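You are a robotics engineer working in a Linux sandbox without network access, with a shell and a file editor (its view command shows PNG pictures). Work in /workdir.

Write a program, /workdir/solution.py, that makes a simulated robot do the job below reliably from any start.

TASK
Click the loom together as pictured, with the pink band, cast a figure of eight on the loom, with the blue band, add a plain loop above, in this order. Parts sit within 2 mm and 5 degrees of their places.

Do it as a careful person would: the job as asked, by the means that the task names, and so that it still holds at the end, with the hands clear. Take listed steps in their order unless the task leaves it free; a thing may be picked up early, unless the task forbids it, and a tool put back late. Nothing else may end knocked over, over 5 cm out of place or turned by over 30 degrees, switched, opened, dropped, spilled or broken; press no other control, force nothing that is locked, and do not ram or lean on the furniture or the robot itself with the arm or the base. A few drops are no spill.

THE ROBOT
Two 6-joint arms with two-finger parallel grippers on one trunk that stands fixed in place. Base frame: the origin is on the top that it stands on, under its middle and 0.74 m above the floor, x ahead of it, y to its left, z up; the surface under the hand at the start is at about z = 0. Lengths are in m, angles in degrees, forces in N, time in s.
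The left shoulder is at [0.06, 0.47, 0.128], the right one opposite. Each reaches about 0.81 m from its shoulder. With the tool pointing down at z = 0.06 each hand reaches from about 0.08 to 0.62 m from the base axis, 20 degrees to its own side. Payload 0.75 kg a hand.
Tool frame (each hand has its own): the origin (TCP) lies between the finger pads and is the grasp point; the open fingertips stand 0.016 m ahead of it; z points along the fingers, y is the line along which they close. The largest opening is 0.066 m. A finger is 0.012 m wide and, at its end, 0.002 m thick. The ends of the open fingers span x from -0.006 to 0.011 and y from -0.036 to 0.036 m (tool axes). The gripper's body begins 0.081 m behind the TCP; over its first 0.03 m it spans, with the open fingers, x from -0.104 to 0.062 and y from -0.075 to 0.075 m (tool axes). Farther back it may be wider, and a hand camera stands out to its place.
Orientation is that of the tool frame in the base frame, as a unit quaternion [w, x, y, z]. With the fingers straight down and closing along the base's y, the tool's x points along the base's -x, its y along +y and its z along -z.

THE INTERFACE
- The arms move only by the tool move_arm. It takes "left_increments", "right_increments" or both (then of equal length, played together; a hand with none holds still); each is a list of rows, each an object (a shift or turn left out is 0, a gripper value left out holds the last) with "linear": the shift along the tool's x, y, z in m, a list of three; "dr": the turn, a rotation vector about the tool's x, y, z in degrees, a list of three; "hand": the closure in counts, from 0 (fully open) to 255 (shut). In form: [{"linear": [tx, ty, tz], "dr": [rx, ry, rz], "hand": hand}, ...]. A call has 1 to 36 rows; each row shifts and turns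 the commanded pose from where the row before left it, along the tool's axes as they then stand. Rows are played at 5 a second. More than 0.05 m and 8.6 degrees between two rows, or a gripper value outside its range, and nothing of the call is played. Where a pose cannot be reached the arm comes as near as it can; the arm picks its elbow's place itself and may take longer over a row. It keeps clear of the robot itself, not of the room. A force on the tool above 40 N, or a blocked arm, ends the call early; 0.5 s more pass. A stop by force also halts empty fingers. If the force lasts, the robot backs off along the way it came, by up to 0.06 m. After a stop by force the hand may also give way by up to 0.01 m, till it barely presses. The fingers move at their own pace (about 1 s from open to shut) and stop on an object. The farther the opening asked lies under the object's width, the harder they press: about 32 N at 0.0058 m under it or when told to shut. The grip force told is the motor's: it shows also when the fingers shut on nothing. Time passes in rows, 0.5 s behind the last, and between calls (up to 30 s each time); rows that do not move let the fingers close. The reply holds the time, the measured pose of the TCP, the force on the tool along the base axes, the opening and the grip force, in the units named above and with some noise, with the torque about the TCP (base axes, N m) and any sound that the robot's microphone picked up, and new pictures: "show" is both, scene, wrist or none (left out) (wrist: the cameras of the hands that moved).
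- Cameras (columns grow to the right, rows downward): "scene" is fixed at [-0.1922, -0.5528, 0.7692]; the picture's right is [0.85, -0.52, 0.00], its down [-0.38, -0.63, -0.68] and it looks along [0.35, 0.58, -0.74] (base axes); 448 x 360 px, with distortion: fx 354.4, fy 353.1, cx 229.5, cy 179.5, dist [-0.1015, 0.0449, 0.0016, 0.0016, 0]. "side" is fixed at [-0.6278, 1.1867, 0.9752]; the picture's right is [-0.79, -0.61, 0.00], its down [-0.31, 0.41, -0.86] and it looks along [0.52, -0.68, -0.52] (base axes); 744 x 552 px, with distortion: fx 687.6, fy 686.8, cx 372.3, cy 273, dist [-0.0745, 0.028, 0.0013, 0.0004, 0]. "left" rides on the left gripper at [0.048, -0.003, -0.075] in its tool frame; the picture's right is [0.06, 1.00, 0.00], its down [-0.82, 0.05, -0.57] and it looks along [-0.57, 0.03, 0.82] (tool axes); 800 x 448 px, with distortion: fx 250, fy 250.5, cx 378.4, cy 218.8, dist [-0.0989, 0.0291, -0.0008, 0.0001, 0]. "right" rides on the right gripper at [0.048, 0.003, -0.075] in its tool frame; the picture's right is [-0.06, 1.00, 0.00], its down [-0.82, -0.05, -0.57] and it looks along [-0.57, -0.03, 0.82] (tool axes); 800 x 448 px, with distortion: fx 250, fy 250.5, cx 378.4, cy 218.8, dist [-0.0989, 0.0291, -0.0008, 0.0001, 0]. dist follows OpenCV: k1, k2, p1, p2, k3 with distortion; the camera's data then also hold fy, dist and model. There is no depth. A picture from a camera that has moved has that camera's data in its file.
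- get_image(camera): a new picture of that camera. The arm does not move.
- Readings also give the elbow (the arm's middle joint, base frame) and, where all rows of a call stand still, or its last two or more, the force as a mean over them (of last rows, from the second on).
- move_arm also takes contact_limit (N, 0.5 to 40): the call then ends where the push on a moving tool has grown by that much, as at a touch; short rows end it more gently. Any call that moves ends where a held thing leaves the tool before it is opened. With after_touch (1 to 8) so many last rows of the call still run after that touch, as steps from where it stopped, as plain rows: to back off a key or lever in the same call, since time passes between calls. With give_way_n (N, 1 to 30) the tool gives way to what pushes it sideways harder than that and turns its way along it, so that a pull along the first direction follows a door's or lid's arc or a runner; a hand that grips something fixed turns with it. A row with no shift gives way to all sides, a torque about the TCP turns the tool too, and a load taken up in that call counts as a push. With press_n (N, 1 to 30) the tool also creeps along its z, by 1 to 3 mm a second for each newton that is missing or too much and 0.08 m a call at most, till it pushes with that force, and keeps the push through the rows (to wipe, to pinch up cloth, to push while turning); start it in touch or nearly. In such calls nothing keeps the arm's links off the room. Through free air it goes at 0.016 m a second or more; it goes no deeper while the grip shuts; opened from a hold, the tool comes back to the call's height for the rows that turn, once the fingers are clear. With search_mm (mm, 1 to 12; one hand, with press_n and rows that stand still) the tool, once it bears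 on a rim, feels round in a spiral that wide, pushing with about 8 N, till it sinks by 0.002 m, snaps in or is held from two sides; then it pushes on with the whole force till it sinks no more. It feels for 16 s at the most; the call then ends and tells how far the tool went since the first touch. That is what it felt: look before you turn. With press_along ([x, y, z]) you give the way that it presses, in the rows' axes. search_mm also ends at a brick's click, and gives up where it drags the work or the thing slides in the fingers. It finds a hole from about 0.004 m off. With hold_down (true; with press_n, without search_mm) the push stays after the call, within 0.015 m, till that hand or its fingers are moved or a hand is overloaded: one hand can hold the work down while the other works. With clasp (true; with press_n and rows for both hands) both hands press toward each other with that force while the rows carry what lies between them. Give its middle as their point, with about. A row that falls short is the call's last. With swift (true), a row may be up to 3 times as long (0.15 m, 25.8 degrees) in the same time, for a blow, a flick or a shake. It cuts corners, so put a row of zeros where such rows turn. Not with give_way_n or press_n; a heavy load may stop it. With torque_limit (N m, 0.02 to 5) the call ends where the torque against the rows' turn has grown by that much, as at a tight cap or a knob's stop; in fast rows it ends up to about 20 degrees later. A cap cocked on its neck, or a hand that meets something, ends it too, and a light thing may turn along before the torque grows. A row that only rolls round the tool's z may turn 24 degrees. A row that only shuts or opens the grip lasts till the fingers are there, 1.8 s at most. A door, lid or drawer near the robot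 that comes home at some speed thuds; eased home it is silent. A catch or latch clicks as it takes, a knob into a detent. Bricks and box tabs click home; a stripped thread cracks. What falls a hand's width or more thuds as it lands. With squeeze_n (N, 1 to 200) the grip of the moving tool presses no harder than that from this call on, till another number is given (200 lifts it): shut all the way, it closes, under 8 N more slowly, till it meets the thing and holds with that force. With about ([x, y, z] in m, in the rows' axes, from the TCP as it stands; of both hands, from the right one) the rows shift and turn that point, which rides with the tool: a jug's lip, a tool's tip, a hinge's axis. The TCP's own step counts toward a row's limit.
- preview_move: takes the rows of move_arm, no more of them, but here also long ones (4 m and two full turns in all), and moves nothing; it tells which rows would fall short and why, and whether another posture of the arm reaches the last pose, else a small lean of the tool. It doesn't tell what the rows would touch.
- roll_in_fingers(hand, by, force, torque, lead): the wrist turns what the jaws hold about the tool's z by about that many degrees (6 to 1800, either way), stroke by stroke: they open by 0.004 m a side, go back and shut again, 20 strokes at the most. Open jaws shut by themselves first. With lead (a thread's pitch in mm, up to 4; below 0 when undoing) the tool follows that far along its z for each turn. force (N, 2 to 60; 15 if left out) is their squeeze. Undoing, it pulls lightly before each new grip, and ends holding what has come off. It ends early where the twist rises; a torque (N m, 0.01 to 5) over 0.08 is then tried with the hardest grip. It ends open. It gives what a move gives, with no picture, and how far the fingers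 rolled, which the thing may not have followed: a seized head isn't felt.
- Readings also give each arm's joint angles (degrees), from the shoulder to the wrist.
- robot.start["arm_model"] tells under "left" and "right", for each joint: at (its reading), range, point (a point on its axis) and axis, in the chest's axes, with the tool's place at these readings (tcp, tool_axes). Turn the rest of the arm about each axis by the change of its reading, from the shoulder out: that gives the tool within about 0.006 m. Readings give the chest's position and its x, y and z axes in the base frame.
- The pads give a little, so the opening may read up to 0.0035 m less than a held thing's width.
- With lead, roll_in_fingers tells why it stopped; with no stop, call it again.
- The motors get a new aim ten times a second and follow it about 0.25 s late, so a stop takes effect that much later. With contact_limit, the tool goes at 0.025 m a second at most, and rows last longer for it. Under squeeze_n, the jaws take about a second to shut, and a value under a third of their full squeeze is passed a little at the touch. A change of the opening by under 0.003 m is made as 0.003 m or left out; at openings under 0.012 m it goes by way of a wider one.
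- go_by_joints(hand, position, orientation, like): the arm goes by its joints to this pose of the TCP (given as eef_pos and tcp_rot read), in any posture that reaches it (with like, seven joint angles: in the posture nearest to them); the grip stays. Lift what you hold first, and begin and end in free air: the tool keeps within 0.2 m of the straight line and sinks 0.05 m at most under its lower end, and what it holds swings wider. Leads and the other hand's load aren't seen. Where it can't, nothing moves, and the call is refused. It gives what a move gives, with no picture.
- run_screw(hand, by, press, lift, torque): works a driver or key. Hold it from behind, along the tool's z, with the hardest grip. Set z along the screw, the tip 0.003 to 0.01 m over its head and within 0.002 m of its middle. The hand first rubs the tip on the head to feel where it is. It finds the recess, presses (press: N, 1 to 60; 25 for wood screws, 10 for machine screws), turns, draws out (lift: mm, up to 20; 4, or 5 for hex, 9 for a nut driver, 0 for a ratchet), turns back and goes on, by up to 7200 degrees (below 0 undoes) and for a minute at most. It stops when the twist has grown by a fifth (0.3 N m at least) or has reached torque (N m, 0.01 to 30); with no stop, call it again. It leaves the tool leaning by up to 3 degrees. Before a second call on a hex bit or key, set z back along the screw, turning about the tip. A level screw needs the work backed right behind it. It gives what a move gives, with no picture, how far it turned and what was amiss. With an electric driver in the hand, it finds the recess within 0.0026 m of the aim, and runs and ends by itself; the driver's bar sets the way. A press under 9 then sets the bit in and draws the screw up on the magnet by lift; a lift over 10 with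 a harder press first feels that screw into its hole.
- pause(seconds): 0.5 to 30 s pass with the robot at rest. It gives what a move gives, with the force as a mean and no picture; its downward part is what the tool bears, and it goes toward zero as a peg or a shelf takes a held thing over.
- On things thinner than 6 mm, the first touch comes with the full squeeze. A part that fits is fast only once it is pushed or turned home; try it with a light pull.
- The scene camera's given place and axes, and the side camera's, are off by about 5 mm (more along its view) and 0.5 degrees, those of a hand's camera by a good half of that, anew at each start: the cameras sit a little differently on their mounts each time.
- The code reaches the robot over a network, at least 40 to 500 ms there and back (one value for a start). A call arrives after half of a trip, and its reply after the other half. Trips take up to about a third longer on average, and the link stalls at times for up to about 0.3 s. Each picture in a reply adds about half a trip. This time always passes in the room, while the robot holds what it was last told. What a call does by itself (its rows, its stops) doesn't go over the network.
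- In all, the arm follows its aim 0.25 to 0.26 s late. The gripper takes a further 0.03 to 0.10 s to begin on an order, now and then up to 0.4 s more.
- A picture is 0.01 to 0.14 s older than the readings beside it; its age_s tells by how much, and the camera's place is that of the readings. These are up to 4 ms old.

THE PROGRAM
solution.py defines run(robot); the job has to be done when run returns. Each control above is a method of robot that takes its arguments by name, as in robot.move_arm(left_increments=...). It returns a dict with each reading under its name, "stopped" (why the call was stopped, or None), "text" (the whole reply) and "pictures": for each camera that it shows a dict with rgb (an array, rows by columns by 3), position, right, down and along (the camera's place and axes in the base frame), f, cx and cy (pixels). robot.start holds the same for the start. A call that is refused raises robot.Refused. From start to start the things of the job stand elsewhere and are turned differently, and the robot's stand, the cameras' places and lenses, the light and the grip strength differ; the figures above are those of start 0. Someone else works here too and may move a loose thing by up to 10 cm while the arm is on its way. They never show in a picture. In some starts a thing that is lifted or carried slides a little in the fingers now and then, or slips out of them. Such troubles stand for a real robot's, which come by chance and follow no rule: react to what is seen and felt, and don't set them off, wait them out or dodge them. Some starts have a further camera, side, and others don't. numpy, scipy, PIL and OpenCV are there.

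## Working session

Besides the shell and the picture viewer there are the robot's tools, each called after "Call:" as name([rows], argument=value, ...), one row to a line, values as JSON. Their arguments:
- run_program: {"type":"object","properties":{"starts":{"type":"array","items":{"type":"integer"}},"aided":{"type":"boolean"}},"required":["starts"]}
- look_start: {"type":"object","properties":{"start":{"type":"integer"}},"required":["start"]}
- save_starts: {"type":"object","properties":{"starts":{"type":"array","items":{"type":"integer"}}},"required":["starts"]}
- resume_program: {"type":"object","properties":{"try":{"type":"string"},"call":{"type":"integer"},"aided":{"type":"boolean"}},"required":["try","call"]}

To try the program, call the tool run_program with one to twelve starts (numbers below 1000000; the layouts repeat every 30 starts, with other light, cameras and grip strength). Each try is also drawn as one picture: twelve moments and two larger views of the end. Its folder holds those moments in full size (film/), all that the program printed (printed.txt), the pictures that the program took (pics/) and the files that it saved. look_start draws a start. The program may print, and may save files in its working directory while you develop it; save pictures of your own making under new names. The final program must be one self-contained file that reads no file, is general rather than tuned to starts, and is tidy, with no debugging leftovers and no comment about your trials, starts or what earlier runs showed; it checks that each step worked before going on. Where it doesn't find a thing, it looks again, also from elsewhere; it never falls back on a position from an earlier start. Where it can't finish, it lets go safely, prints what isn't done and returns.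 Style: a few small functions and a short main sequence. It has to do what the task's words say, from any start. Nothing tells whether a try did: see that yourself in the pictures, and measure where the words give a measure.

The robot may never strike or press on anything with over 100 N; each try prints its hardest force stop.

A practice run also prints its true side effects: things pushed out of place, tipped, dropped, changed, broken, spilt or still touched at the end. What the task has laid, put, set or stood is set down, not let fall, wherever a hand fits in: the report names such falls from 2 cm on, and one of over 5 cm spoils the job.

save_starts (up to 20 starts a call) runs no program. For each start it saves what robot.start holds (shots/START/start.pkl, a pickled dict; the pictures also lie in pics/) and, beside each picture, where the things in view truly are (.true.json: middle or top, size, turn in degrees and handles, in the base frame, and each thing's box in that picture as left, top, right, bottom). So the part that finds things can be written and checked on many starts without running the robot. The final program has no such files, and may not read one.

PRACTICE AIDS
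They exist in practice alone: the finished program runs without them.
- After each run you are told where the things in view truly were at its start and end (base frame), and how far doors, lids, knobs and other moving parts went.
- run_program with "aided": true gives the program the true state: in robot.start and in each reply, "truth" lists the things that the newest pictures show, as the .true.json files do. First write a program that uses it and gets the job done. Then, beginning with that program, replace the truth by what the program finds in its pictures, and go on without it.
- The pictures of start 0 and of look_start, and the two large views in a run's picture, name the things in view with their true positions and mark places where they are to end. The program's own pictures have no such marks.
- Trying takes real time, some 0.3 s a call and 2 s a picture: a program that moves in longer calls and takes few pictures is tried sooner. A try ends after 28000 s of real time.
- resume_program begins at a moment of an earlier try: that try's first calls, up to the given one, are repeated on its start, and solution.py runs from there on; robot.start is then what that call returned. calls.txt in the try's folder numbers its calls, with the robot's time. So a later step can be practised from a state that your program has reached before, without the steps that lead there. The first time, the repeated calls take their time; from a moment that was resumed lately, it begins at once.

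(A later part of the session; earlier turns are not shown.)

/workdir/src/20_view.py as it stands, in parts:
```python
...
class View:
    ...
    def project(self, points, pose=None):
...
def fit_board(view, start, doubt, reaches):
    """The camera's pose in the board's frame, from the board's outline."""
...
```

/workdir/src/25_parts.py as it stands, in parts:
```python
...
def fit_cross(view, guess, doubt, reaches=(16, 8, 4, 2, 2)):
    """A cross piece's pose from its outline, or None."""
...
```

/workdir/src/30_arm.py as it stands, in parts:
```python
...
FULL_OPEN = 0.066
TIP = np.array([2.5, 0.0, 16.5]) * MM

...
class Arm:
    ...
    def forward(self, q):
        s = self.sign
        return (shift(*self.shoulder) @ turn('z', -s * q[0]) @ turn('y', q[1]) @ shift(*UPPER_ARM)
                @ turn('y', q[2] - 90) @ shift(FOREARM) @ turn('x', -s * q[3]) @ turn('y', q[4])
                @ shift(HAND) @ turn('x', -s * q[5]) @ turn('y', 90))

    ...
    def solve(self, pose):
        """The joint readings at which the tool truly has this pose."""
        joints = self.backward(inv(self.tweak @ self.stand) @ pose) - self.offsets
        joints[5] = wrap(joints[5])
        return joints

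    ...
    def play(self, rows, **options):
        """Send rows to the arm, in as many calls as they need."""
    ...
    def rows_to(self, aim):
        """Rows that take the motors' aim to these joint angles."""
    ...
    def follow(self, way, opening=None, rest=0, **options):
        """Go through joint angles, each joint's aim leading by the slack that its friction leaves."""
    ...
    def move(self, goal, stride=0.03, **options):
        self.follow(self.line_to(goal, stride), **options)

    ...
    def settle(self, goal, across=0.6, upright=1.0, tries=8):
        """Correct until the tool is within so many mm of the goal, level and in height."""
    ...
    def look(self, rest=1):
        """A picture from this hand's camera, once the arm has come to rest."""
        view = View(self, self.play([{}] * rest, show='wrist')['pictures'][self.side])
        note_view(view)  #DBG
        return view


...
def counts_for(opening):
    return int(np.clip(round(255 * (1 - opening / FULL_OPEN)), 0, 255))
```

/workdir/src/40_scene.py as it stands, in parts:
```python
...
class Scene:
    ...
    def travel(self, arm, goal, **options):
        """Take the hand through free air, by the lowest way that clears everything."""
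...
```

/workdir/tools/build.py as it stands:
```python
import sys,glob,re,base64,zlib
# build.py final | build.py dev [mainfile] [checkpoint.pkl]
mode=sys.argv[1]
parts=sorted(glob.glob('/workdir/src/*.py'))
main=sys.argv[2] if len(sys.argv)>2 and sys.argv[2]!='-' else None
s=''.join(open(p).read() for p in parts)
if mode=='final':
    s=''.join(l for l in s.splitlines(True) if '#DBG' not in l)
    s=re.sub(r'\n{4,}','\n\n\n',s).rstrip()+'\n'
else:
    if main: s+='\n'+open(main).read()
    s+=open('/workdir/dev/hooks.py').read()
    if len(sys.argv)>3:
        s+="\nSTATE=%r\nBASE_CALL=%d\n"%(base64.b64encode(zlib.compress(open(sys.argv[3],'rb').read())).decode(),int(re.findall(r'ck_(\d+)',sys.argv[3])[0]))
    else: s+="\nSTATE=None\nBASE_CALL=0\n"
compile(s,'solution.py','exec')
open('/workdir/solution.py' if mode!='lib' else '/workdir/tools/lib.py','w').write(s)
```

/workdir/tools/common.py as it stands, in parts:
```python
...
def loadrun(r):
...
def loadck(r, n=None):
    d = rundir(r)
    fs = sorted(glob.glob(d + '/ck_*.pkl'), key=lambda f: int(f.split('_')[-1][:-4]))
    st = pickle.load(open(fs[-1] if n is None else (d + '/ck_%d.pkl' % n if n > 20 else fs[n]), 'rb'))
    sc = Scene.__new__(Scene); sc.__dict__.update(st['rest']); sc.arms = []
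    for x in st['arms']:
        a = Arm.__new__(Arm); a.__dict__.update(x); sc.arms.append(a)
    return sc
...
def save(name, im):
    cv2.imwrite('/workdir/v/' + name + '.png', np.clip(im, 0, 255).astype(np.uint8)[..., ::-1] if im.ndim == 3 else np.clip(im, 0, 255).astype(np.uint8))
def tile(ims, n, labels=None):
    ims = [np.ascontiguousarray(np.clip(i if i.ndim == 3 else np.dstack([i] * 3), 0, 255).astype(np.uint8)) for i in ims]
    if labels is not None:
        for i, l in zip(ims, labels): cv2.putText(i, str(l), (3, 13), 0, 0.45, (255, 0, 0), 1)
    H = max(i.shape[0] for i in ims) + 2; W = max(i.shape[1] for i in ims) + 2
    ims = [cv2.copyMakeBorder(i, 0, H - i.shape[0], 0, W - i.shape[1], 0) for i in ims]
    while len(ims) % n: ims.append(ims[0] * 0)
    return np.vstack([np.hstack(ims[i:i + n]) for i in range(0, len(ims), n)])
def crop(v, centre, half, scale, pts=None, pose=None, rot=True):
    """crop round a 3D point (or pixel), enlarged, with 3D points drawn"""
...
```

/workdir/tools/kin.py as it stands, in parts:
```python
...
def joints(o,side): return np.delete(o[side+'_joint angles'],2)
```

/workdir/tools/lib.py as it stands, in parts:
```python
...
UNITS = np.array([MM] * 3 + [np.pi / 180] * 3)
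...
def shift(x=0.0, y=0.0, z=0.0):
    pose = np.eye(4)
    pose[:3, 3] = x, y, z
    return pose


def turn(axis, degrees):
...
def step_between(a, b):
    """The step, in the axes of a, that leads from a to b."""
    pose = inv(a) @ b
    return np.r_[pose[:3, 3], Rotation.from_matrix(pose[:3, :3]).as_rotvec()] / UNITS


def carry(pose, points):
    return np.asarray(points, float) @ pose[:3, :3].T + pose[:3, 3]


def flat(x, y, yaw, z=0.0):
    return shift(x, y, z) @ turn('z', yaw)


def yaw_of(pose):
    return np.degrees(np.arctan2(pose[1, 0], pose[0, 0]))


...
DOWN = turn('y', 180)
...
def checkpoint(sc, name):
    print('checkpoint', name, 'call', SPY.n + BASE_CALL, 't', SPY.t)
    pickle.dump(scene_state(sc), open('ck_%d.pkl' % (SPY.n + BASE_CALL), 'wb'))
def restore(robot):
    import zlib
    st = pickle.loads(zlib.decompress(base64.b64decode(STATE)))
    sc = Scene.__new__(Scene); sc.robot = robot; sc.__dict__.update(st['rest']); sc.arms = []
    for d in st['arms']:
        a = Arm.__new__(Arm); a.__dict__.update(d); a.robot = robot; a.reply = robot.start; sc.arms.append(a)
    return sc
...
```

Call:
run_program(starts=[0,9], aided=true)

```text
start 0: the program ran to its end; ended at 222 s after 105 calls; force stops 4, the hardest at 52 N; side effects: none; picture: runs/015_start0/film.png
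truly, at the start (base frame, m): cross piece middle [0.259, -0.112, 0.005], turned -147.0 degrees; cross piece middle [0.063, -0.325, 0.005], turned 63.0 degrees; cross piece middle [0.353, -0.039, 0.005], turned -43.0 degrees; cross piece middle [0.254, -0.192, 0.005], turned 102.0 degrees; peg bar middle [0.09, 0.2, 0.004], turned 172.0 degrees; peg bar middle [0.325, 0.124, 0.004], turned -117.0 degrees; peg bar middle [0.196, 0.273, 0.004], turned -77.0 degrees; peg bar middle [0.254, 0.211, 0.004], turned 84.0 degrees; loom board middle [0.185, -0.03, 0.009], turned -90.0 degrees; cast-on chart middle [0.449, -0.25, 0.089], turned -90.0 degrees; leaflet middle [0.505, 0.191, 0.133], turned -93.0 degrees
truly, at the end (base frame, m): cross piece middle [0.259, -0.112, 0.005], turned -147.0 degrees; cross piece middle [0.063, -0.325, 0.005], turned 63.0 degrees; cross piece middle [0.353, -0.039, 0.005], turned -43.0 degrees; cross piece middle [0.254, -0.192, 0.005], turned 102.0 degrees; peg bar middle [0.09, 0.2, 0.004], turned 172.0 degrees; peg bar middle [0.325, 0.124, 0.004], turned -117.0 degrees; peg bar middle [0.196, 0.273, 0.004], turned -77.0 degrees; peg bar middle [0.254, 0.211, 0.004], turned 84.0 degrees; loom board middle [0.185, -0.03, 0.009], turned -90.0 degrees; cast-on chart middle [0.449, -0.25, 0.089], turned -90.0 degrees; notebook middle [0.485, -0.59, 0.007], turned -82.0 degrees; leaflet middle [0.505, 0.191, 0.133], turned -93.0 degrees
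calib 25 24 28 134.7 [ 0.9   0.76 -0.54 -3.25  0.52 -0.39 -1.47  0.51  2.92 -0.09  0.09 -0.17 -0.33  0.07 -0.    0.01 -0.05 -0.   -1.11  0.24  0.1   3.08  0.84 -0.87  0.35 -3.05 -2.07 -0.03 -0.11  0.15  0.5  -0.07 -0.01
  0.   -0.06 -0.   -9.86  0.75 -9.81]
calib 25 24 28 68.8 [ 1.22  0.72 -0.37 -3.59  0.33 -0.16 -1.54  0.5   3.04 -0.16  0.3  -0.21 -0.31  0.15 -0.56  0.04 -0.39 -0.   -1.18  0.64  0.11  3.21  0.77 -1.02  0.43 -3.07 -2.07 -0.08 -0.23  0.18  0.47 -0.15 -0.55
  0.35 -0.56 -0.   -9.29  0.74 -9.86]
calib 25 24 28 56.8 [ 1.22  0.72 -0.37 -3.58  0.32 -0.17 -1.51  0.51  3.07 -0.15  0.29 -0.21 -0.31  0.21 -0.59  0.04 -0.39 -0.   -1.17  0.63  0.1   3.21  0.78 -1.01  0.42 -3.06 -2.07 -0.08 -0.23  0.18  0.47 -0.2  -0.59
  0.34 -0.56 -0.   -9.34  0.71 -9.86]
[] [183.88 -27.64]
checkpoint prepared call 65 t 147.0
   [call 72 t=162.9] stopped in row 2 (left hand): the force on the tool passed its limit at 47 N (the readings are from after the stop); the commanded pose is now the measured one []
left 0.3 0.35 0 [ 1.5   1.3  -1.01 25.6  -0.89 11.4 ]
left 0.35 0.2 -90 [ 2.67  1.6  -1.31  8.9  -1.41 27.8 ]
   [call 86 t=186.8] stopped in row 3 (right hand): the force on the tool passed its limit at 48 N (the readings are from after the stop); the commanded pose is now the measured one []
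right 0.3 0.35 0 [ 2.38  2.3  -1.6  17.1  -1.54  8.1 ]
   [call 92 t=197.2] stopped in row 3 (right hand): the force on the tool passed its limit at 52 N (the readings are from after the stop); the commanded pose is now the measured one []
right 0.1 0.25 90 [ 2.85  1.4  -1.52 19.6  -1.55  5.3 ]
   [call 102 t=211.8] stopped in row 3 (right hand): the force on the tool passed its limit at 46 N (the readings are from after the stop); the commanded pose is now the measured one []
right 0.2 0.25 180 [ 3.3   2.4  -1.69 18.3  -1.7   5.2 ]
cpu 8

start 9: the program ran to its end; ended at 300 s after 135 calls; force stops 5, the hardest at 47 N; side effects: none; picture: runs/015_start9/film.png
truly, at the start (base frame, m): cross piece middle [0.13, -0.055, 0.005], turned 71.0 degrees; cross piece middle [0.272, -0.155, 0.005], turned -75.0 degrees; cross piece middle [0.214, -0.207, 0.005], turned -4.0 degrees; cross piece middle [0.182, -0.333, 0.005], turned 38.0 degrees; peg bar middle [0.146, 0.069, 0.004], turned -86.0 degrees; peg bar middle [0.361, 0.374, 0.004], turned -80.0 degrees; peg bar middle [0.362, 0.087, 0.004], turned 87.0 degrees; peg bar middle [0.155, 0.278, 0.004], turned -1.0 degrees; loom board middle [0.285, 0.07, 0.009], turned -90.0 degrees; cast-on chart middle [0.549, -0.15, 0.089], turned -90.0 degrees; leaflet middle [0.566, 0.294, 0.133], turned -85.0 degrees
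truly, at the end (base frame, m): cross piece middle [0.13, -0.055, 0.005], turned 71.0 degrees; cross piece middle [0.272, -0.155, 0.005], turned -75.0 degrees; cross piece middle [0.214, -0.207, 0.005], turned -4.0 degrees; cross piece middle [0.182, -0.333, 0.005], turned 38.0 degrees; peg bar middle [0.214, 0.091, 0.005], turned -89.0 degrees; peg bar middle [0.361, 0.374, 0.004], turned -80.0 degrees; peg bar middle [0.362, 0.087, 0.004], turned 87.0 degrees; peg bar middle [0.155, 0.278, 0.004], turned -1.0 degrees; pink band middle [0.395, 0.096, 0.015]; loom board middle [0.285, 0.07, 0.009], turned -90.0 degrees; blue band middle [0.395, 0.044, 0.015]; leaflet middle [0.566, 0.294, 0.133], turned -85.0 degrees; notebook middle [0.585, -0.49, 0.007], turned -82.0 degrees
calib 24 26 28 64.1 [ 0.06 -0.05  0.01  0.76  0.45  0.57  0.69  1.43  3.06 -0.03  0.04 -0.09 -0.01  0.22 -0.04 -0.01  0.01 -0.   -0.02 -0.08  0.21 -1.26  1.71 -1.88 -3.12 -1.22 -1.03  0.04 -0.13 -0.08  0.08 -0.19  0.01
 -0.   -0.   -0.   -4.22 -7.91 -0.32]
calib 24 26 28 52.9 [ 0.13 -0.08 -0.09  0.74  0.57  0.56  0.65  1.57  3.04 -0.01  0.05 -0.14 -0.02  0.49 -1.57 -0.05 -0.07 -0.   -0.04 -0.12  0.16 -1.23  1.75 -1.86 -3.31 -1.21 -1.04  0.07 -0.1  -0.08  0.1  -0.46  0.06
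 -0.06  0.04 -0.   -4.36 -8.06 -0.35]
calib 24 26 28 45.1 [ 0.14 -0.12 -0.07  0.74  0.57  0.56  0.65  1.57  3.04 -0.02  0.05 -0.14 -0.02  0.51 -1.77 -0.04 -0.09 -0.   -0.03 -0.13  0.17 -1.24  1.75 -1.84 -3.33 -1.21 -1.03  0.07 -0.1  -0.08  0.1  -0.47  0.01
 -0.07  0.05 -0.   -4.41 -8.03 -0.36]
[] [281.59  67.97]
checkpoint prepared call 66 t 168.9
   [call 75 t=188.8] stopped in row 3 (left hand): the force on the tool passed its limit at 47 N (the readings are from after the stop); the commanded pose is now the measured one []
left 0.3 0.35 0 [ 2.72  1.5  -0.96 18.   -0.88  6.6 ]
   [call 84 t=205.8] stopped in row 3 (left hand): the force on the tool passed its limit at 47 N (the readings are from after the stop); the commanded pose is now the measured one []
left 0.1 0.25 90 [ 2.05  2.3  -1.96 18.8  -1.95 11.3 ]
left 0.12 0.13 0 [-0.06  1.4  -2.26 16.6  -2.25 34.2 ]
   [call 106 t=244.7] stopped in row 3 (right hand): the force on the tool passed its limit at 46 N (the readings are from after the stop); the commanded pose is now the measured one []
right 0.3 0.35 0 [ 2.81  2.9  -0.89 21.3  -0.61  1.3 ]
   [call 112 t=256.6] stopped in row 3 (right hand): the force on the tool passed its limit at 47 N (the readings are from after the stop); the commanded pose is now the measured one []
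right 0.1 0.25 90 [ 2.03  1.9  -1.28 31.3  -1.19  6.  ]
right 0.35 0.2 -90 [ 3.41  1.3  -1.04 10.7  -1.27 33.1 ]
   [call 133 t=293.3] stopped in row 3 (right hand): the force on the tool passed its limit at 42 N (the readings are from after the stop); the commanded pose is now the measured one []
right 0.12 0.13 0 [ 4.75  1.9  -1.63 18.   -1.63 -0.4 ]
cpu 8
```

```bash
cd /workdir; sed -i 's/^TIP = np.array(\[2.5, 0.0, 16.5\])/TIP = np.array([2.5, 0.0, 15.3])/' src/30_arm.py
cat > dev/m6.py <<'E'

def tipz(a): return carry(a.pose, TIP) * 1e3
def F(a): return np.array(a.reply[a.side + '_wrist_force'])
def tail(a): print('     ', a.reply['text'].replace('\n', ' | ')[:400])
def refit(sc, a, v):
    seen, info, count = fit_board(v, inv(sc.board) @ v.pose, [1.5] * 3 + [0.15] * 3, (8, 4, 3))
    fix = sc.board @ seen @ inv(v.pose)
    print('  board refit', count, (fix @ a.pose - a.pose)[:3, 3] * 1e3, step_between(np.eye(4), fix)[3:])
def run(robot):
    sc = restore(robot); a = sc.arms[1]
    for guess, sy in ((flat(0.254, -0.190, 192), 0.09), (flat(0.259, -0.11, -57), 0.03)):
        grasp = shift(z=0.0045) @ DOWN @ shift(*-TIP)
        guess = min((guess, guess @ turn('z', 180)), key=lambda g: abs(a.solve(g @ grasp)[5]))
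        sc.travel(a, guess @ shift(z=0.045) @ DOWN @ shift(-0.015), opening=0.03)
        v = a.look()
        part = fit_cross(v, guess, [5, 5, .05, .05, .05, 8]); print('part', part[:2, 3] * 1e3, yaw_of(part))
        goal = part @ grasp
        a.move(shift(z=0.008) @ goal); a.move(goal, rest=1); print(a.settle(goal, 1.0, 0.6), (a.pose - goal)[:3, 3] * 1e3)
        v = a.look(); p2 = fit_cross(v, part, [5, 5, .05, .05, .05, 8]); print('again', step_between(part, p2), v.count)
        a.play([{'hand': 255}, {}, {}]); print('width', a.width, a.reply['right_finger_force'])
        held = inv(a.pose) @ p2
        v = a.look(); p3 = fit_cross(v, p2, [3, 3, 2, 2, 3, 3]); print('gripped', step_between(p2, p3), v.count)
        a.move(shift(z=0.03) @ a.pose)
        seat = sc.board @ shift(0, sy, 0.012)
        seat = min((seat, seat @ turn('z', 180)), key=lambda g: abs(a.solve(g @ grasp)[5]))
        sc.travel(a, shift(z=0.012) @ seat @ inv(held))
        v = a.look(); refit(sc, a, v)
        p4 = fit_cross(v, a.pose @ held, [3, 3, 2, 2, 3, 3]); print('in hand', step_between(a.pose @ held, p4), v.count)
        held = inv(a.pose) @ p4
        goal = seat @ inv(held)
        print(a.settle(shift(z=0.007) @ goal), step_between(seat, a.pose @ held))
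        checkpoint(sc, 'over seat')
        v = a.look(); refit(sc, a, v)
        a.play([{}] * 8, press_n=6); print('press 6', step_between(seat, a.pose @ held), F(a)); tail(a)
        v = a.look(); print(' seen', step_between(seat, fit_cross(v, a.pose @ held, [3, 3, 2, 2, 3, 3])))
        a.play([{}] * 8, press_n=25); print('press 25', step_between(seat, a.pose @ held), F(a)); tail(a)
        v = a.look(); print(' seen', step_between(seat, fit_cross(v, a.pose @ held, [3, 3, 2, 2, 3, 3])))
        a.play([{'hand': counts_for(0.022)}, {}]); print(step_between(seat, a.pose @ held), F(a))
        a.aim = a.joints.copy()
        a.move(shift(z=0.03) @ a.pose)
        v = a.look(); print(' seen', step_between(seat, fit_cross(v, seat, [3, 3, 2, 2, 3, 3])))
        checkpoint(sc, 'placed')
E
python3 tools/build.py dev dev/m6.py runs/015_start0/ck_65.pkl
```

```text
(no output)
```

Call:
resume_program(try="015_start0", call=65, aided=true)

```text
start 0: the program ran to its end; ended at 218 s after 54 calls; force stops 1, the hardest at 40 N; side effects: none; picture: runs/016_start0/film.png
truly, at the start (base frame, m): cross piece middle [0.259, -0.112, 0.005], turned -147.0 degrees; cross piece middle [0.063, -0.325, 0.005], turned 63.0 degrees; cross piece middle [0.353, -0.039, 0.005], turned -43.0 degrees; cross piece middle [0.254, -0.192, 0.005], turned 102.0 degrees; peg bar middle [0.09, 0.2, 0.004], turned 172.0 degrees; peg bar middle [0.325, 0.124, 0.004], turned -117.0 degrees; peg bar middle [0.196, 0.273, 0.004], turned -77.0 degrees; peg bar middle [0.254, 0.211, 0.004], turned 84.0 degrees; loom board middle [0.185, -0.03, 0.009], turned -90.0 degrees; cast-on chart middle [0.449, -0.25, 0.089], turned -90.0 degrees; leaflet middle [0.505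, 0.191, 0.133], turned -93.0 degrees
truly, at the end (base frame, m): cross piece middle [0.185, 0.005, 0.021], turned 91.0 degrees; cross piece middle [0.063, -0.325, 0.005], turned 63.0 degrees; cross piece middle [0.353, -0.039, 0.005], turned -43.0 degrees; cross piece middle [0.182, 0.041, 0.019], turned 66.0 degrees; peg bar middle [0.09, 0.2, 0.004], turned 172.0 degrees; peg bar middle [0.325, 0.124, 0.004], turned -117.0 degrees; peg bar middle [0.196, 0.273, 0.004], turned -77.0 degrees; peg bar middle [0.254, 0.211, 0.004], turned 84.0 degrees; loom board middle [0.185, -0.03, 0.009], turned -90.0 degrees; cast-on chart middle [0.449, -0.25, 0.089], turned -90.0 degrees; leaflet middle [0.505, 0.191, 0.133], turned -93.0 degrees
.1867, 0.0667, 0.0391]
 seen [ 0.62  0.58  2.08  1.04 -0.49 -0.5 ]
press 25 [ 0.3   0.82  2.31  1.15 -0.36 -0.04] [ -5.4 -16.1  25.4]
      t: 176.9 | left_eef_pos: [0.2649, 0.4701, 0.2395] | left_tcp_rot: [0.002, -0.001, 1.0, -0.012] | left_wrist_force: [-0.2, 0.4, -1.0] | left_mean force: [0.18, 0.15, 0.05] | left_wrist_torque: [-0.01, -0.01, 0.01] | left_width: 0.0659 | left_finger_force: 0.0 | left_joint angles: [-1.4, -29.2, 0.0, 115.4, 1.5, 93.8, -1.2] | left_elbow: [-0.035, 0.468, 0.4191] | right_eef_pos: [0.1865, 0.0667, 0.038
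 seen [ 0.37  0.81  2.37  1.3  -0.09  0.11]
[ 0.88  5.34 -0.46  2.17 -0.62 -0.07] [-2.4 -6.2 21.1]
 seen [ 0.07  0.04  2.37 -1.09  1.71 -0.2 ]
checkpoint placed call 92 t 180.5
part [ 257.93 -110.1 ] 122.44886683870114
True [ 0.44  0.43 -0.45]
again [ 0.2   0.14 -0.08 -0.01  0.02  0.14] 205
width 0.0128 32.1
gripped [ 0.27 -0.48 -2.05 -0.46  0.4  -0.81] 112
  board refit 232 [0.14 0.41 0.13] [-0.1   0.09 -0.1 ]
in hand [-0.16 -0.46 -0.88 -1.07  1.29 -0.87] 114
False [ 0.39  0.71  7.68 -0.22 -0.04  0.31]
checkpoint over seat call 111 t 207.4
  board refit 191 [-0.03 -0.11  0.26] [ 0.03  0.01 -0.1 ]
press 6 [ 1.45  4.13  3.72  1.14 -0.32  0.25] [-1.3  1.  12.2]
      t: 210.5 | left_eef_pos: [0.2649, 0.47, 0.2398] | left_tcp_rot: [0.002, -0.001, 1.0, -0.013] | left_wrist_force: [0.5, -0.3, -0.2] | left_mean force: [0.07, 0.15, 0.07] | left_wrist_torque: [-0.01, 0.01, 0.0] | left_width: 0.0659 | left_finger_force: 0.1 | left_joint angles: [-1.4, -29.3, 0.0, 115.4, 1.5, 93.8, -1.3] | left_elbow: [-0.035, 0.468, 0.4191] | right_eef_pos: [0.1877, 0.01, 0.039] | ri
 seen [ 1.73  4.23  3.03  1.85 -0.72  0.56]
press 25 [ 1.38  7.26  2.68  2.17 -0.46  0.23] [-3.9 -8.3 27.4]
      t: 213.5 | left_eef_pos: [0.2649, 0.47, 0.2398] | left_tcp_rot: [0.002, -0.001, 1.0, -0.013] | left_wrist_force: [-0.7, 0.0, 0.5] | left_mean force: [0.21, 0.06, 0.0] | left_wrist_torque: [-0.01, 0.01, -0.02] | left_width: 0.0659 | left_finger_force: 0.0 | left_joint angles: [-1.4, -29.3, 0.0, 115.4, 1.5, 93.8, -1.3] | left_elbow: [-0.035, 0.468, 0.4191] | right_eef_pos: [0.1874, 0.0128, 0.038] | 
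 seen [ 1.7   7.31  2.4   2.34 -0.86  0.48]
   [call 52 t=215.2] stopped in row 1 (right hand): the force on the tool passed its limit at 40 N (the readings are from after the stop); the commanded pose is now the measured one []
[ 2.37  7.58 -2.51  2.05 -0.48  0.08] [ 2.   0.8 -0.4]
 seen [ 0.35  6.47  3.05 16.18  1.33  0.29]
checkpoint placed call 119 t 217.4
cpu 1
```

```bash
cd /workdir; cut -c1-200 runs/016_start0/printed.txt | head -22; cd tools; cat > show.py <<'E'
"""show.py run name1,name2.. [half] [scale] [ncol]: crops round the fingertips"""
from common import *
log,V=loadrun(sys.argv[1])
names=list(V) if sys.argv[2]=='all' else sys.argv[2].split(',')
half=eval(sys.argv[3]) if len(sys.argv)>3 else 80
scale=float(sys.argv[4]) if len(sys.argv)>4 else 2.5
n=int(sys.argv[5]) if len(sys.argv)>5 else 4
ims=[]
for k in names:
    v=V[k]; c=v.project(np.array([0.003,0,0.019]),v.arm.mount)
    ims.append(crop(v,c,half,scale) if half else v.rgb[::-1,::-1])
save('a',tile(ims,n,names))
E
python3 show.py 016_start0 r2,r3,r4,r5,r6,r7,r13,r14 "(75,75)" 2.5
```

```text
part [ 252.36 -189.69] 12.198737272353835
True [ 0.89 -0.1   0.26]
again [-0.2   0.11 -0.06  0.01  0.01 -0.04] 217
width 0.0128 32.4
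gripped [ 1.36  0.48 -1.61 -0.42 -1.06 -0.04] 128
  board refit 203 [ 0.04  0.21 -0.41] [-0.03  0.02 -0.04]
in hand [ 0.47  0.29 -0.4  -0.69  1.72  0.05] 120
True [ 0.09  0.14  7.5   0.14  0.03 -0.06]
checkpoint over seat call 84 t 170.9
  board refit 168 [ 0.02  0.04 -0.15] [ 0.01 -0.02 -0.08]
press 6 [ 0.4   0.63  2.54  0.59 -0.22 -0.12] [-1.3 -1.2  5.7]
      t: 173.9 | left_eef_pos: [0.2649, 0.4701, 0.2394] | left_tcp_rot: [0.001, -0.001, 1.0, -0.012] | left_wrist_force: [0.7, -0.1, 0.0] | left_mean force: [0.46, -0.03, 0.19] | left_wrist_torque: [0
 seen [ 0.62  0.58  2.08  1.04 -0.49 -0.5 ]
press 25 [ 0.3   0.82  2.31  1.15 -0.36 -0.04] [ -5.4 -16.1  25.4]
      t: 176.9 | left_eef_pos: [0.2649, 0.4701, 0.2395] | left_tcp_rot: [0.002, -0.001, 1.0, -0.012] | left_wrist_force: [-0.2, 0.4, -1.0] | left_mean force: [0.18, 0.15, 0.05] | left_wrist_torque: [-
 seen [ 0.37  0.81  2.37  1.3  -0.09  0.11]
[ 0.88  5.34 -0.46  2.17 -0.62 -0.07] [-2.4 -6.2 21.1]
 seen [ 0.07  0.04  2.37 -1.09  1.71 -0.2 ]
checkpoint placed call 92 t 180.5
part [ 257.93 -110.1 ] 122.44886683870114
True [ 0.44  0.43 -0.45]
again [ 0.2   0.14 -0.08 -0.01  0.02  0.14] 205
```

View /workdir/v/a.png

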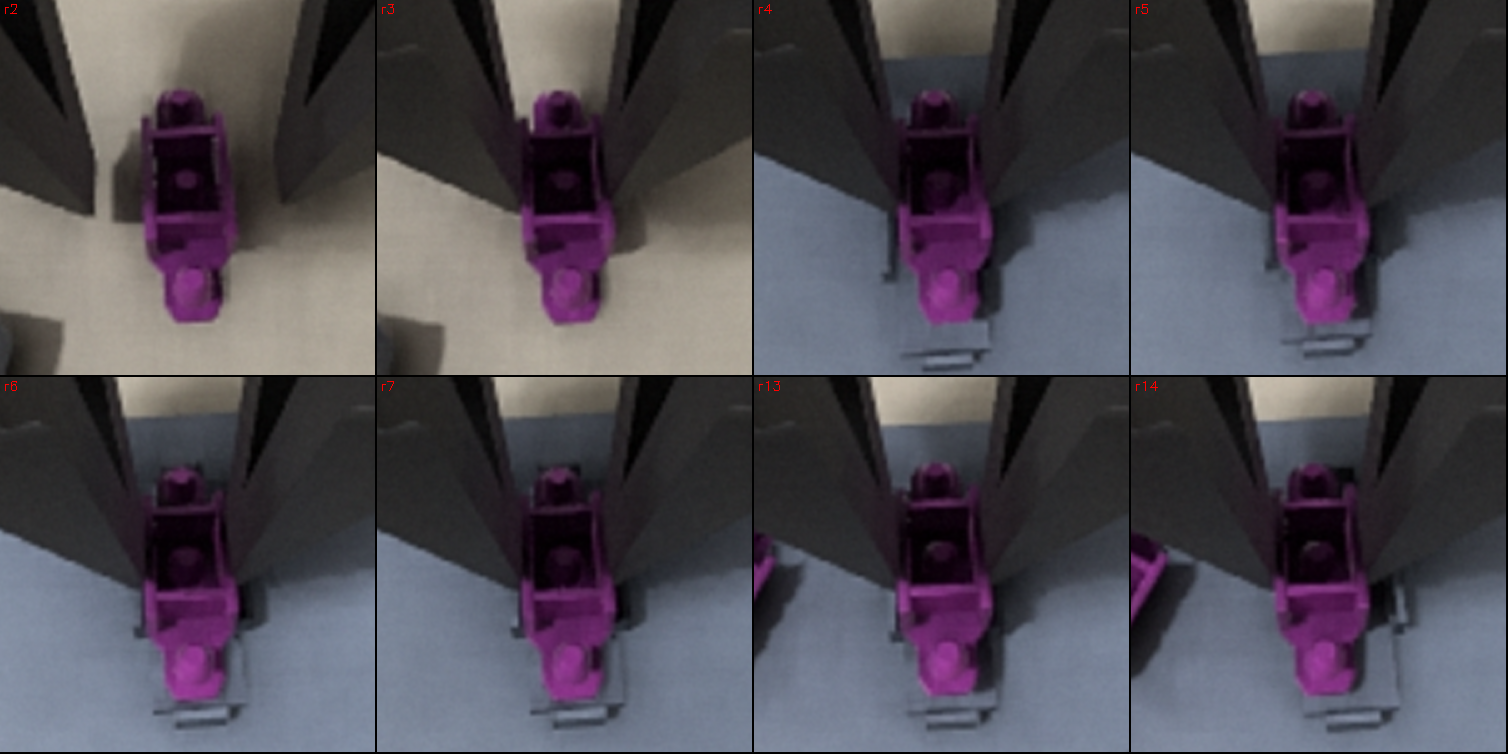

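```bash
cd /workdir/tools; cat > t29.py <<'E'
from common import *
log,V=loadrun('016_start0')
for i,(k,kw,o) in enumerate(log['calls']):
    if 'press_n' in kw or i in (22,24,25,26):
        print(i+1,k,{a:(b if 'incr' not in a else len(b)) for a,b in kw.items()}); print('   ',[l for l in o['text'].split('\n') if not l.startswith('left')])
        if i>23: break
import itertools
rows=[]
for r in ('015_start0','015_start9'):
    log,V=loadrun(r); sc=loadck(r,0); A={a.side:a for a in sc.arms}
    T=[t for t in log['trace'] if t[0]!='settle']
    for t in T:
        side,before,aim,q,sense,stopped,n=t
        if stopped: continue
        a=A[side]
        for k,kw,o in log['calls']:
            if o.get('stopped') is None and np.allclose(a.forward(q)[:3,3],o[side+'_eef_pos'],atol=2e-5) and side+'_mean force' in o and side+'_increments' in kw:
                f=np.array(o[side+'_mean force']); m=np.array(o[side+'_wrist_torque'])
                P=a.forward(q); J=[]
                for e in np.eye(6):
                    s=step_between(P,a.forward(q+e*0.01))*UNITS/np.radians(0.01); J.append(np.r_[P[:3,:3]@s[:3],P[:3,:3]@s[3:]])
                tau=np.array(J)@np.r_[np.array(o[side+'_wrist_force']),m]
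                if norm(f)>4: print(side[0],'d',aim-q,'tau',-tau,'F',f,'s',sense.astype(int))
                break
E
python3 t29.py
```

```text
21 move_arm {'right_increments': 8, 'press_n': 6}
    ['t: 173.9', 'right_eef_pos: [0.1867, 0.0667, 0.0391]', 'right_tcp_rot: [0.041, -0.005, 0.999, 0.012]', 'right_wrist_force: [-1.3, -1.2, 5.7]', 'right_mean force: [0.3, 0.9, 5.65]', 'right_wrist_torque: [-0.08, 0.08, 0.06]', 'right_width: 0.0128', 'right_finger_force: 32.5', 'right_joint angles: [78.3, 43.7, 0.0, 58.9, -4.4, 75.1, 78.7]', 'right_elbow: [0.1112, -0.2252, 0.304]', "right joints allow a turn about the tool's z of: [90.0, -250.0]", 'chest position: [-0.0, -0.0001, 0.1281]', 'chest axes: [[1.0, 0.0, 0.0], [0.0, 1.0, 0.0], [0.0, 0.0, 1.0]]']
23 move_arm {'right_increments': 8, 'press_n': 25}
    ['t: 176.9', 'right_eef_pos: [0.1865, 0.0667, 0.0389]', 'right_tcp_rot: [0.042, -0.006, 0.999, 0.017]', 'right_wrist_force: [-5.4, -16.1, 25.4]', 'right_mean force: [-3.47, -13.01, 21.23]', 'right_wrist_torque: [-0.56, 0.19, 0.14]', 'right_width: 0.0128', 'right_finger_force: 31.9', 'right_joint angles: [78.3, 43.2, 0.0, 59.9, -4.4, 74.0, 78.6]', 'right_elbow: [0.1109, -0.226, 0.306]', "right joints allow a turn about the tool's z of: [90.0, -250.0]", 'chest position: [-0.0, -0.0001, 0.1281]', 'chest axes: [[1.0, 0.0, 0.0001], [0.0, 1.0, 0.0], [-0.0001, 0.0, 1.0]]']
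25 move_arm {'right_increments': 2}
    ['t: 179.0', 'right_eef_pos: [0.1868, 0.0709, 0.0362]', 'right_tcp_rot: [0.044, -0.006, 0.999, 0.026]', 'right_wrist_force: [-2.4, -6.2, 21.1]', 'right_mean force: [-3.02, -8.1, 21.68]', 'right_wrist_torque: [-0.51, 0.33, 0.01]', 'right_width: 0.0233', 'right_finger_force: 4.6', 'right_joint angles: [78.3, 43.4, 0.0, 60.1, -4.5, 72.5, 78.7]', 'right_elbow: [0.11, -0.226, 0.305]', "right joints allow a turn about the tool's z of: [90.0, -250.0]", 'chest position: [-0.0, -0.0001, 0.1281]', 'chest axes: [[1.0, 0.0, 0.0001], [0.0, 1.0, 0.0], [-0.0001, 0.0, 1.0]]']
l d [ 0.16  1.43  0.37 -0.32 -0.83  0.52] tau [-0.23  6.01  2.77 -0.13 -1.41  0.12] F [-6.05  1.44 22.68] s [ 1  1  1 -1 -1  1]
l d [ 0.16  1.24 -0.05 -0.31 -0.49 -0.18] tau [ 0.47  2.63 -0.49  0.17 -1.48 -0.05] F [-3.99  4.99  8.68] s [ 1  1  0 -1 -1  0]
l d [ 0.18  1.84  0.55 -0.31 -1.16 -0.35] tau [-0.39  9.22  1.89 -0.2  -2.83 -0.14] F [-8.52  7.68 28.09] s [ 1  1  1 -1 -1 -1]
r d [ 0.04  1.14  0.59 -0.39 -0.53  0.07] tau [-0.41  4.26  2.72 -0.1  -0.52 -0.  ] F [-1.46  0.71 12.81] s [ 0  1  1 -1 -1  0]
r d [ 0.09  1.24  0.54 -0.42 -0.33  0.83] tau [ 0.01  4.13  3.42  0.08 -0.41 -0.02] F [-0.94 -0.54 14.47] s [-1  1  1  1 -1 -1]
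r d [ 0.23  1.26  0.43 -0.22 -0.26  0.33] tau [ 0.04  4.49  3.26  0.01 -0.35 -0.06] F [-0.63 -0.74 14.44] s [ 1  1  1 -1 -1  1]
l d [-0.24  1.39 -0.01 -0.27 -1.08  0.04] tau [-0.37  3.88  0.7  -0.19 -1.6   0.  ] F [-5.72  1.36 14.94] s [-1  1  0 -1 -1  0]
l d [-0.02  1.12  0.55  0.01 -0.53 -0.04] tau [-0.3   3.8   2.98 -0.18 -0.52 -0.03] F [-0.88  1.01 15.14] s [ 0  1  1  0 -1  0]
l d [-0.39  1.18  0.29 -0.15 -0.15 -0.38] tau [-0.45  5.44  3.07 -0.21 -0.42 -0.02] F [-1.63  1.78 14.82] s [-1  1  1  0 -1 -1]
l d [-0.32  1.83  0.57 -0.39 -1.1  -0.22] tau [-1.57 10.44  3.68 -0.66 -2.2  -0.03] F [-5.89  9.29 33.81] s [-1  1  1 -1 -1 -1]
r d [-0.29  1.3   0.57 -0.11 -1.   -0.14] tau [-0.15  5.27  2.87 -0.14 -0.84  0.01] F [-5.49 -1.21 17.21] s [-1  1  1 -1 -1  0]
r d [ 0.03  1.02  0.86 -0.21 -0.79  0.4 ] tau [-0.29  6.18  3.53 -0.01 -1.54  0.1 ] F [-1.62 -5.2  24.87] s [-1  1  1  1 -1 -1]
r d [-0.    1.23 -0.44 -0.19 -0.75 -0.09] tau [-0.06  2.75 -2.58 -0.07 -2.7  -0.03] F [-8.63 -7.97 10.74] s [ 0  1 -1 -1 -1  0]
r d [-0.04  1.93  0.44 -0.06 -1.09 -0.11] tau [-0.61 11.31  2.56 -0.35 -2.96  0.  ] F [-11.63  -8.86  31.4 ] s [ 0  1  1 -1 -1  0]
r d [-0.04  1.28  0.29 -0.27 -0.41  0.72] tau [-0.47  5.83  2.88 -0.16 -0.66  0.08] F [-1.72 -2.3  16.61] s [-1  1  1 -1 -1  1]
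```

```bash
cd /workdir/tools; cat > t29.py <<'E'
from common import *
log,V=loadrun('016_start0')
for i,(k,kw,o) in enumerate(log['calls']):
    if 18<i<30: print(i+1,{a:(b if 'incr' not in a else len(b)) for a,b in kw.items()},o['right_eef_pos'],o['right_width'],o['right_wrist_force'],[k for k in o if 'left' not in k and 'right' not in k and 'chest' not in k] if i==20 else '')
for n,t in log['truth']:
    t=t['things'] if isinstance(t,dict) else t
    print(n,[(x['centre'],x['yaw'],x['tilt']) for x in t if x['name']=='cross piece' and abs(x['centre'][0]-.185)<.02])
E
python3 t29.py;python3 show.py 016_start0 r7,r8,r12,r15 "(130,110)" 2.5 2
```

```text
20 {'right_increments': 1, 'show': 'wrist'} [0.1865, 0.0662, 0.0439] 0.0128 [0.8, 4.3, 0.0] 
21 {'right_increments': 8, 'press_n': 6} [0.1867, 0.0667, 0.0391] 0.0128 [-1.3, -1.2, 5.7] ['stopped', 'text', 't', 'truth']
22 {'right_increments': 1, 'show': 'wrist'} [0.1867, 0.0667, 0.039] 0.0128 [-0.2, -0.9, 5.8] 
23 {'right_increments': 8, 'press_n': 25} [0.1865, 0.0667, 0.0389] 0.0128 [-5.4, -16.1, 25.4] 
24 {'right_increments': 1, 'show': 'wrist'} [0.1865, 0.0667, 0.0389] 0.0128 [-5.5, -18.3, 25.0] 
25 {'right_increments': 2} [0.1868, 0.0709, 0.0362] 0.0233 [-2.4, -6.2, 21.1] 
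26 {'right_increments': 1} [0.1894, 0.068, 0.0473] 0.0218 [-1.4, -4.5, -0.8] 
27 {'right_increments': 1, 'show': 'wrist'} [0.1894, 0.0679, 0.0477] 0.0218 [-1.5, -4.0, -1.5] 
28 {'right_increments': 22} [0.2529, -0.0949, 0.0422] 0.0298 [2.6, 4.6, -0.7] 
29 {'right_increments': 1, 'show': 'wrist'} [0.2529, -0.0951, 0.0421] 0.0298 [2.9, 5.4, -0.7] 
30 {'right_increments': 1} [0.2586, -0.1049, 0.0288] 0.0298 [0.0, 1.5, 1.3] 
1 []
2 []
3 []
4 []
5 []
6 []
7 []
8 []
9 []
10 []
11 [([0.187, 0.059, 0.026], 90.0, 1)]
12 [([0.187, 0.059, 0.026], 90.0, 1)]
13 [([0.185, 0.06, 0.02], 90.0, 1)]
14 [([0.185, 0.06, 0.021], 90.0, 2)]
15 [([0.185, 0.06, 0.022], 90.0, 1)]
16 [([0.184, 0.06, 0.026], 90.0, 1)]
17 [([0.185, 0.061, 0.026], 90.0, 2)]
18 [([0.185, 0.06, 0.026], 90.0, 2)]
19 [([0.185, 0.06, 0.025], 90.0, 2)]
20 [([0.185, 0.06, 0.025], 90.0, 2)]
21 [([0.185, 0.061, 0.02], 90.0, 2)]
22 [([0.185, 0.06, 0.02], 90.0, 2)]
23 [([0.185, 0.06, 0.02], 90.0, 1)]
24 [([0.185, 0.06, 0.02], 90.0, 1)]
25 [([0.185, 0.06, 0.02], 90.0, 0)]
26 [([0.185, 0.06, 0.02], 90.0, 0)]
27 [([0.185, 0.06, 0.02], 90.0, 0)]
28 [([0.182, 0.041, 0.019], 66.0, 27)]
29 [([0.182, 0.041, 0.019], 66.0, 27)]
30 [([0.182, 0.041, 0.019], 66.0, 27)]
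31 [([0.182, 0.041, 0.019], 66.0, 27)]
32 [([0.182, 0.041, 0.019], 66.0, 27)]
33 [([0.182, 0.041, 0.019], 66.0, 27)]
34 [([0.182, 0.041, 0.019], 66.0, 27)]
35 [([0.182, 0.041, 0.019], 66.0, 27)]
36 [([0.182, 0.041, 0.019], 66.0, 27)]
37 [([0.186, -0.002, 0.03], 90.0, 0), ([0.182, 0.041, 0.019], 66.0, 27)]
38 [([0.186, -0.001, 0.03], 90.0, 0), ([0.182, 0.041, 0.019], 66.0, 27)]
39 [([0.185, 0.001, 0.025], 90.0, 1), ([0.182, 0.041, 0.019], 66.0, 27)]
40 [([0.184, 0.001, 0.025], 91.0, 1), ([0.182, 0.041, 0.019], 66.0, 27)]
41 [([0.185, 0.0, 0.022], 91.0, 1), ([0.182, 0.041, 0.019], 66.0, 27)]
42 [([0.184, -0.001, 0.023], 91.0, 1), ([0.182, 0.041, 0.019], 66.0, 27)]
43 [([0.185, 0.0, 0.026], 90.0, 1), ([0.182, 0.041, 0.019], 66.0, 27)]
44 [([0.185, 0.0, 0.026], 90.0, 1), ([0.182, 0.041, 0.019], 66.0, 27)]
45 [([0.185, 0.0, 0.026], 90.0, 1), ([0.182, 0.041, 0.019], 66.0, 27)]
46 [([0.185, 0.001, 0.025], 91.0, 1), ([0.182, 0.041, 0.019], 66.0, 27)]
47 [([0.185, 0.001, 0.025], 91.0, 1), ([0.182, 0.041, 0.019], 66.0, 27)]
48 [([0.186, 0.004, 0.022], 91.0, 2), ([0.182, 0.041, 0.019], 66.0, 27)]
49 [([0.186, 0.004, 0.022], 91.0, 2), ([0.182, 0.041, 0.019], 66.0, 27)]
50 [([0.186, 0.007, 0.022], 91.0, 3), ([0.182, 0.041, 0.019], 66.0, 27)]
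51 [([0.186, 0.007, 0.022], 91.0, 3), ([0.182, 0.041, 0.019], 66.0, 27)]
52 [([0.186, 0.007, 0.022], 91.0, 3), ([0.182, 0.041, 0.019], 66.0, 27)]
53 [([0.185, 0.005, 0.021], 91.0, 19), ([0.182, 0.041, 0.019], 66.0, 27)]
54 [([0.185, 0.005, 0.021], 91.0, 19), ([0.182, 0.041, 0.019], 66.0, 27)]
```

View /workdir/v/a.png

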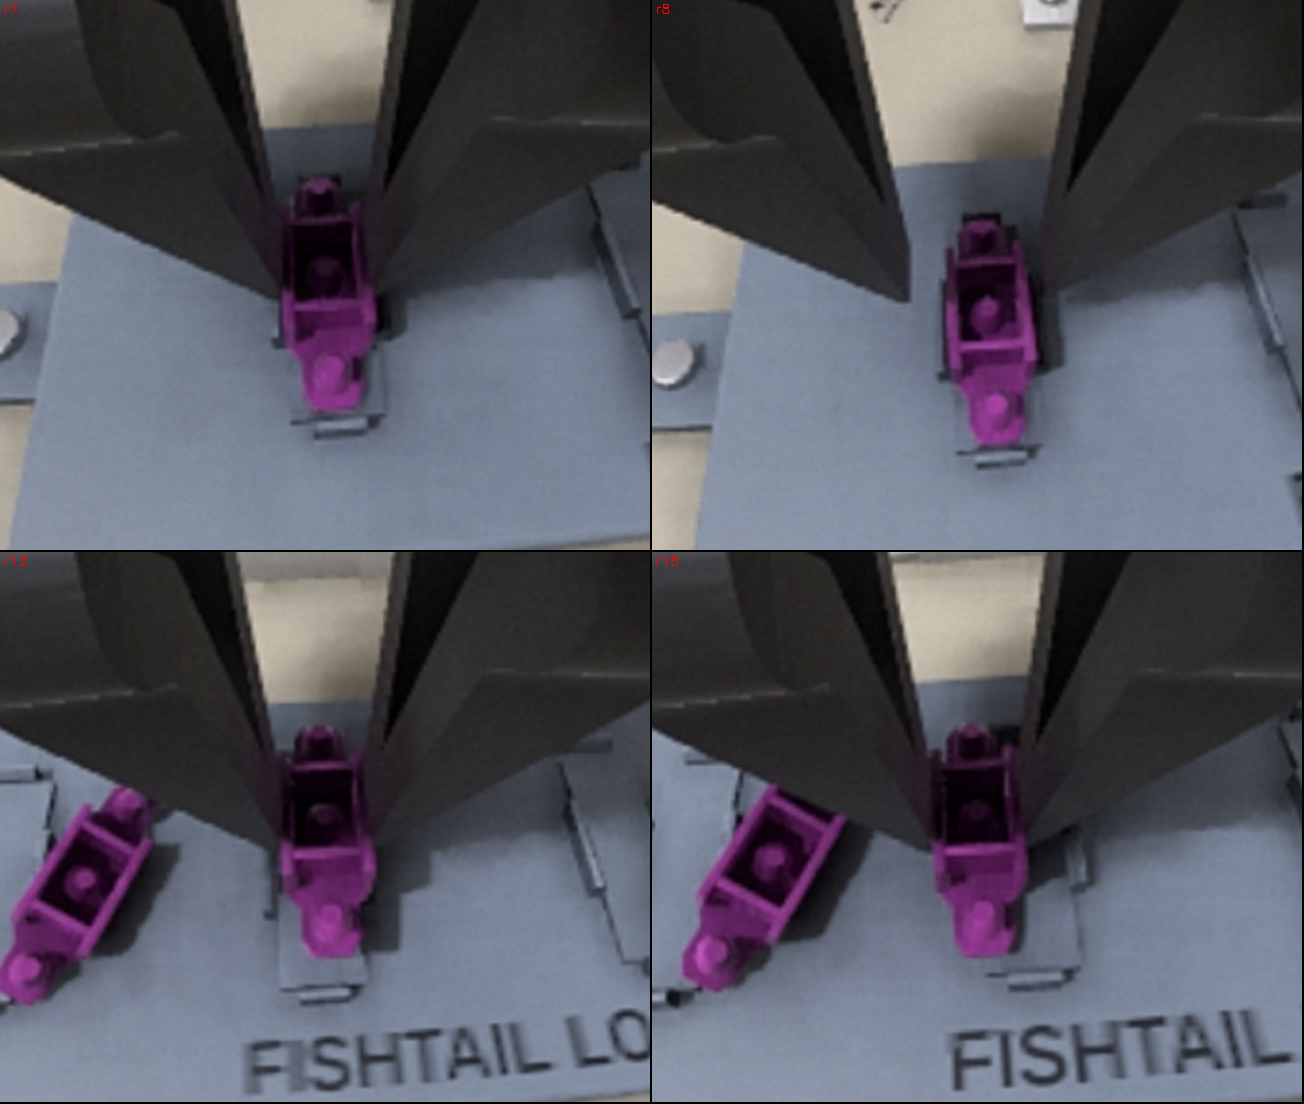

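```bash
cd /workdir; ls runs/016_start0/*.pkl; cat > dev/m7.py <<'E'

def F(a): return np.array(a.reply.get(a.side + '_mean force', a.reply[a.side + '_wrist_force']))
def jac(a):
    P = a.forward(a.joints); J = []
    for e in np.eye(6):
        s = step_between(P, a.forward(a.joints + e * 0.01)) * UNITS / np.radians(0.01); J.append(np.r_[P[:3, :3] @ s[:3], P[:3, :3] @ s[3:]])
    return np.array(J)
K = np.array([4, 9, 7, 1.5, 2.7, 1.0])
def run(robot):
    sc = restore(robot); a = sc.arms[1]
    seat = sc.board @ shift(0, 0.09, 0.012)
    v = a.look()
    held = inv(a.pose) @ fit_cross(v, seat @ shift(z=0.0075), [3, 3, 2, 2, 3, 3])
    goal = seat @ inv(held)
    for z in (0.005, 0.003, 0.002):
        a.follow([a.solve(shift(z=z) @ goal)], rest=2); print(z, step_between(seat, a.pose @ held), F(a))
    EXTRA['push'] = []
    for want in (5, 10, 10, 15, 15, 20, 20, 25, 25, 30, 30, 34, 34, 37):
        J = jac(a)
        d = -J[:, :3] @ (np.array([0, 0, want]) - F(a)) / K
        a.play(a.rows_to(a.aim + d) + [{}] * 3)
        print(want, step_between(seat, a.pose @ held), F(a), a.aim - a.joints)
        EXTRA['push'].append((a.aim.copy(), a.joints.copy(), F(a), a.reply['right_wrist_torque'], J))
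        if a.reply['stopped']: break
    v = a.look(); print(' seen', step_between(seat, fit_cross(v, a.pose @ held, [3, 3, 2, 2, 3, 3])))
E
python3 tools/build.py dev dev/m7.py runs/016_start0/ck_84.pkl; grep -n "^ *\(83\|84\|85\|19\|20\) " runs/016_start0/calls.txt | cut -c1-150; head -3 runs/016_start0/calls.txt | cut -c1-200
```

```text
runs/016_start0/ck_111.pkl
runs/016_start0/ck_119.pkl
runs/016_start0/ck_84.pkl
runs/016_start0/ck_92.pkl
runs/016_start0/log.pkl
19:19 39.7 s move_arm
20:20 42.1 s move_arm
83:83 169.9 s move_arm
84:84 170.9 s move_arm
85:85 171.6 s move_arm
1 3.6 s move_arm
2 7.4 s move_arm
3 9.6 s move_arm
```

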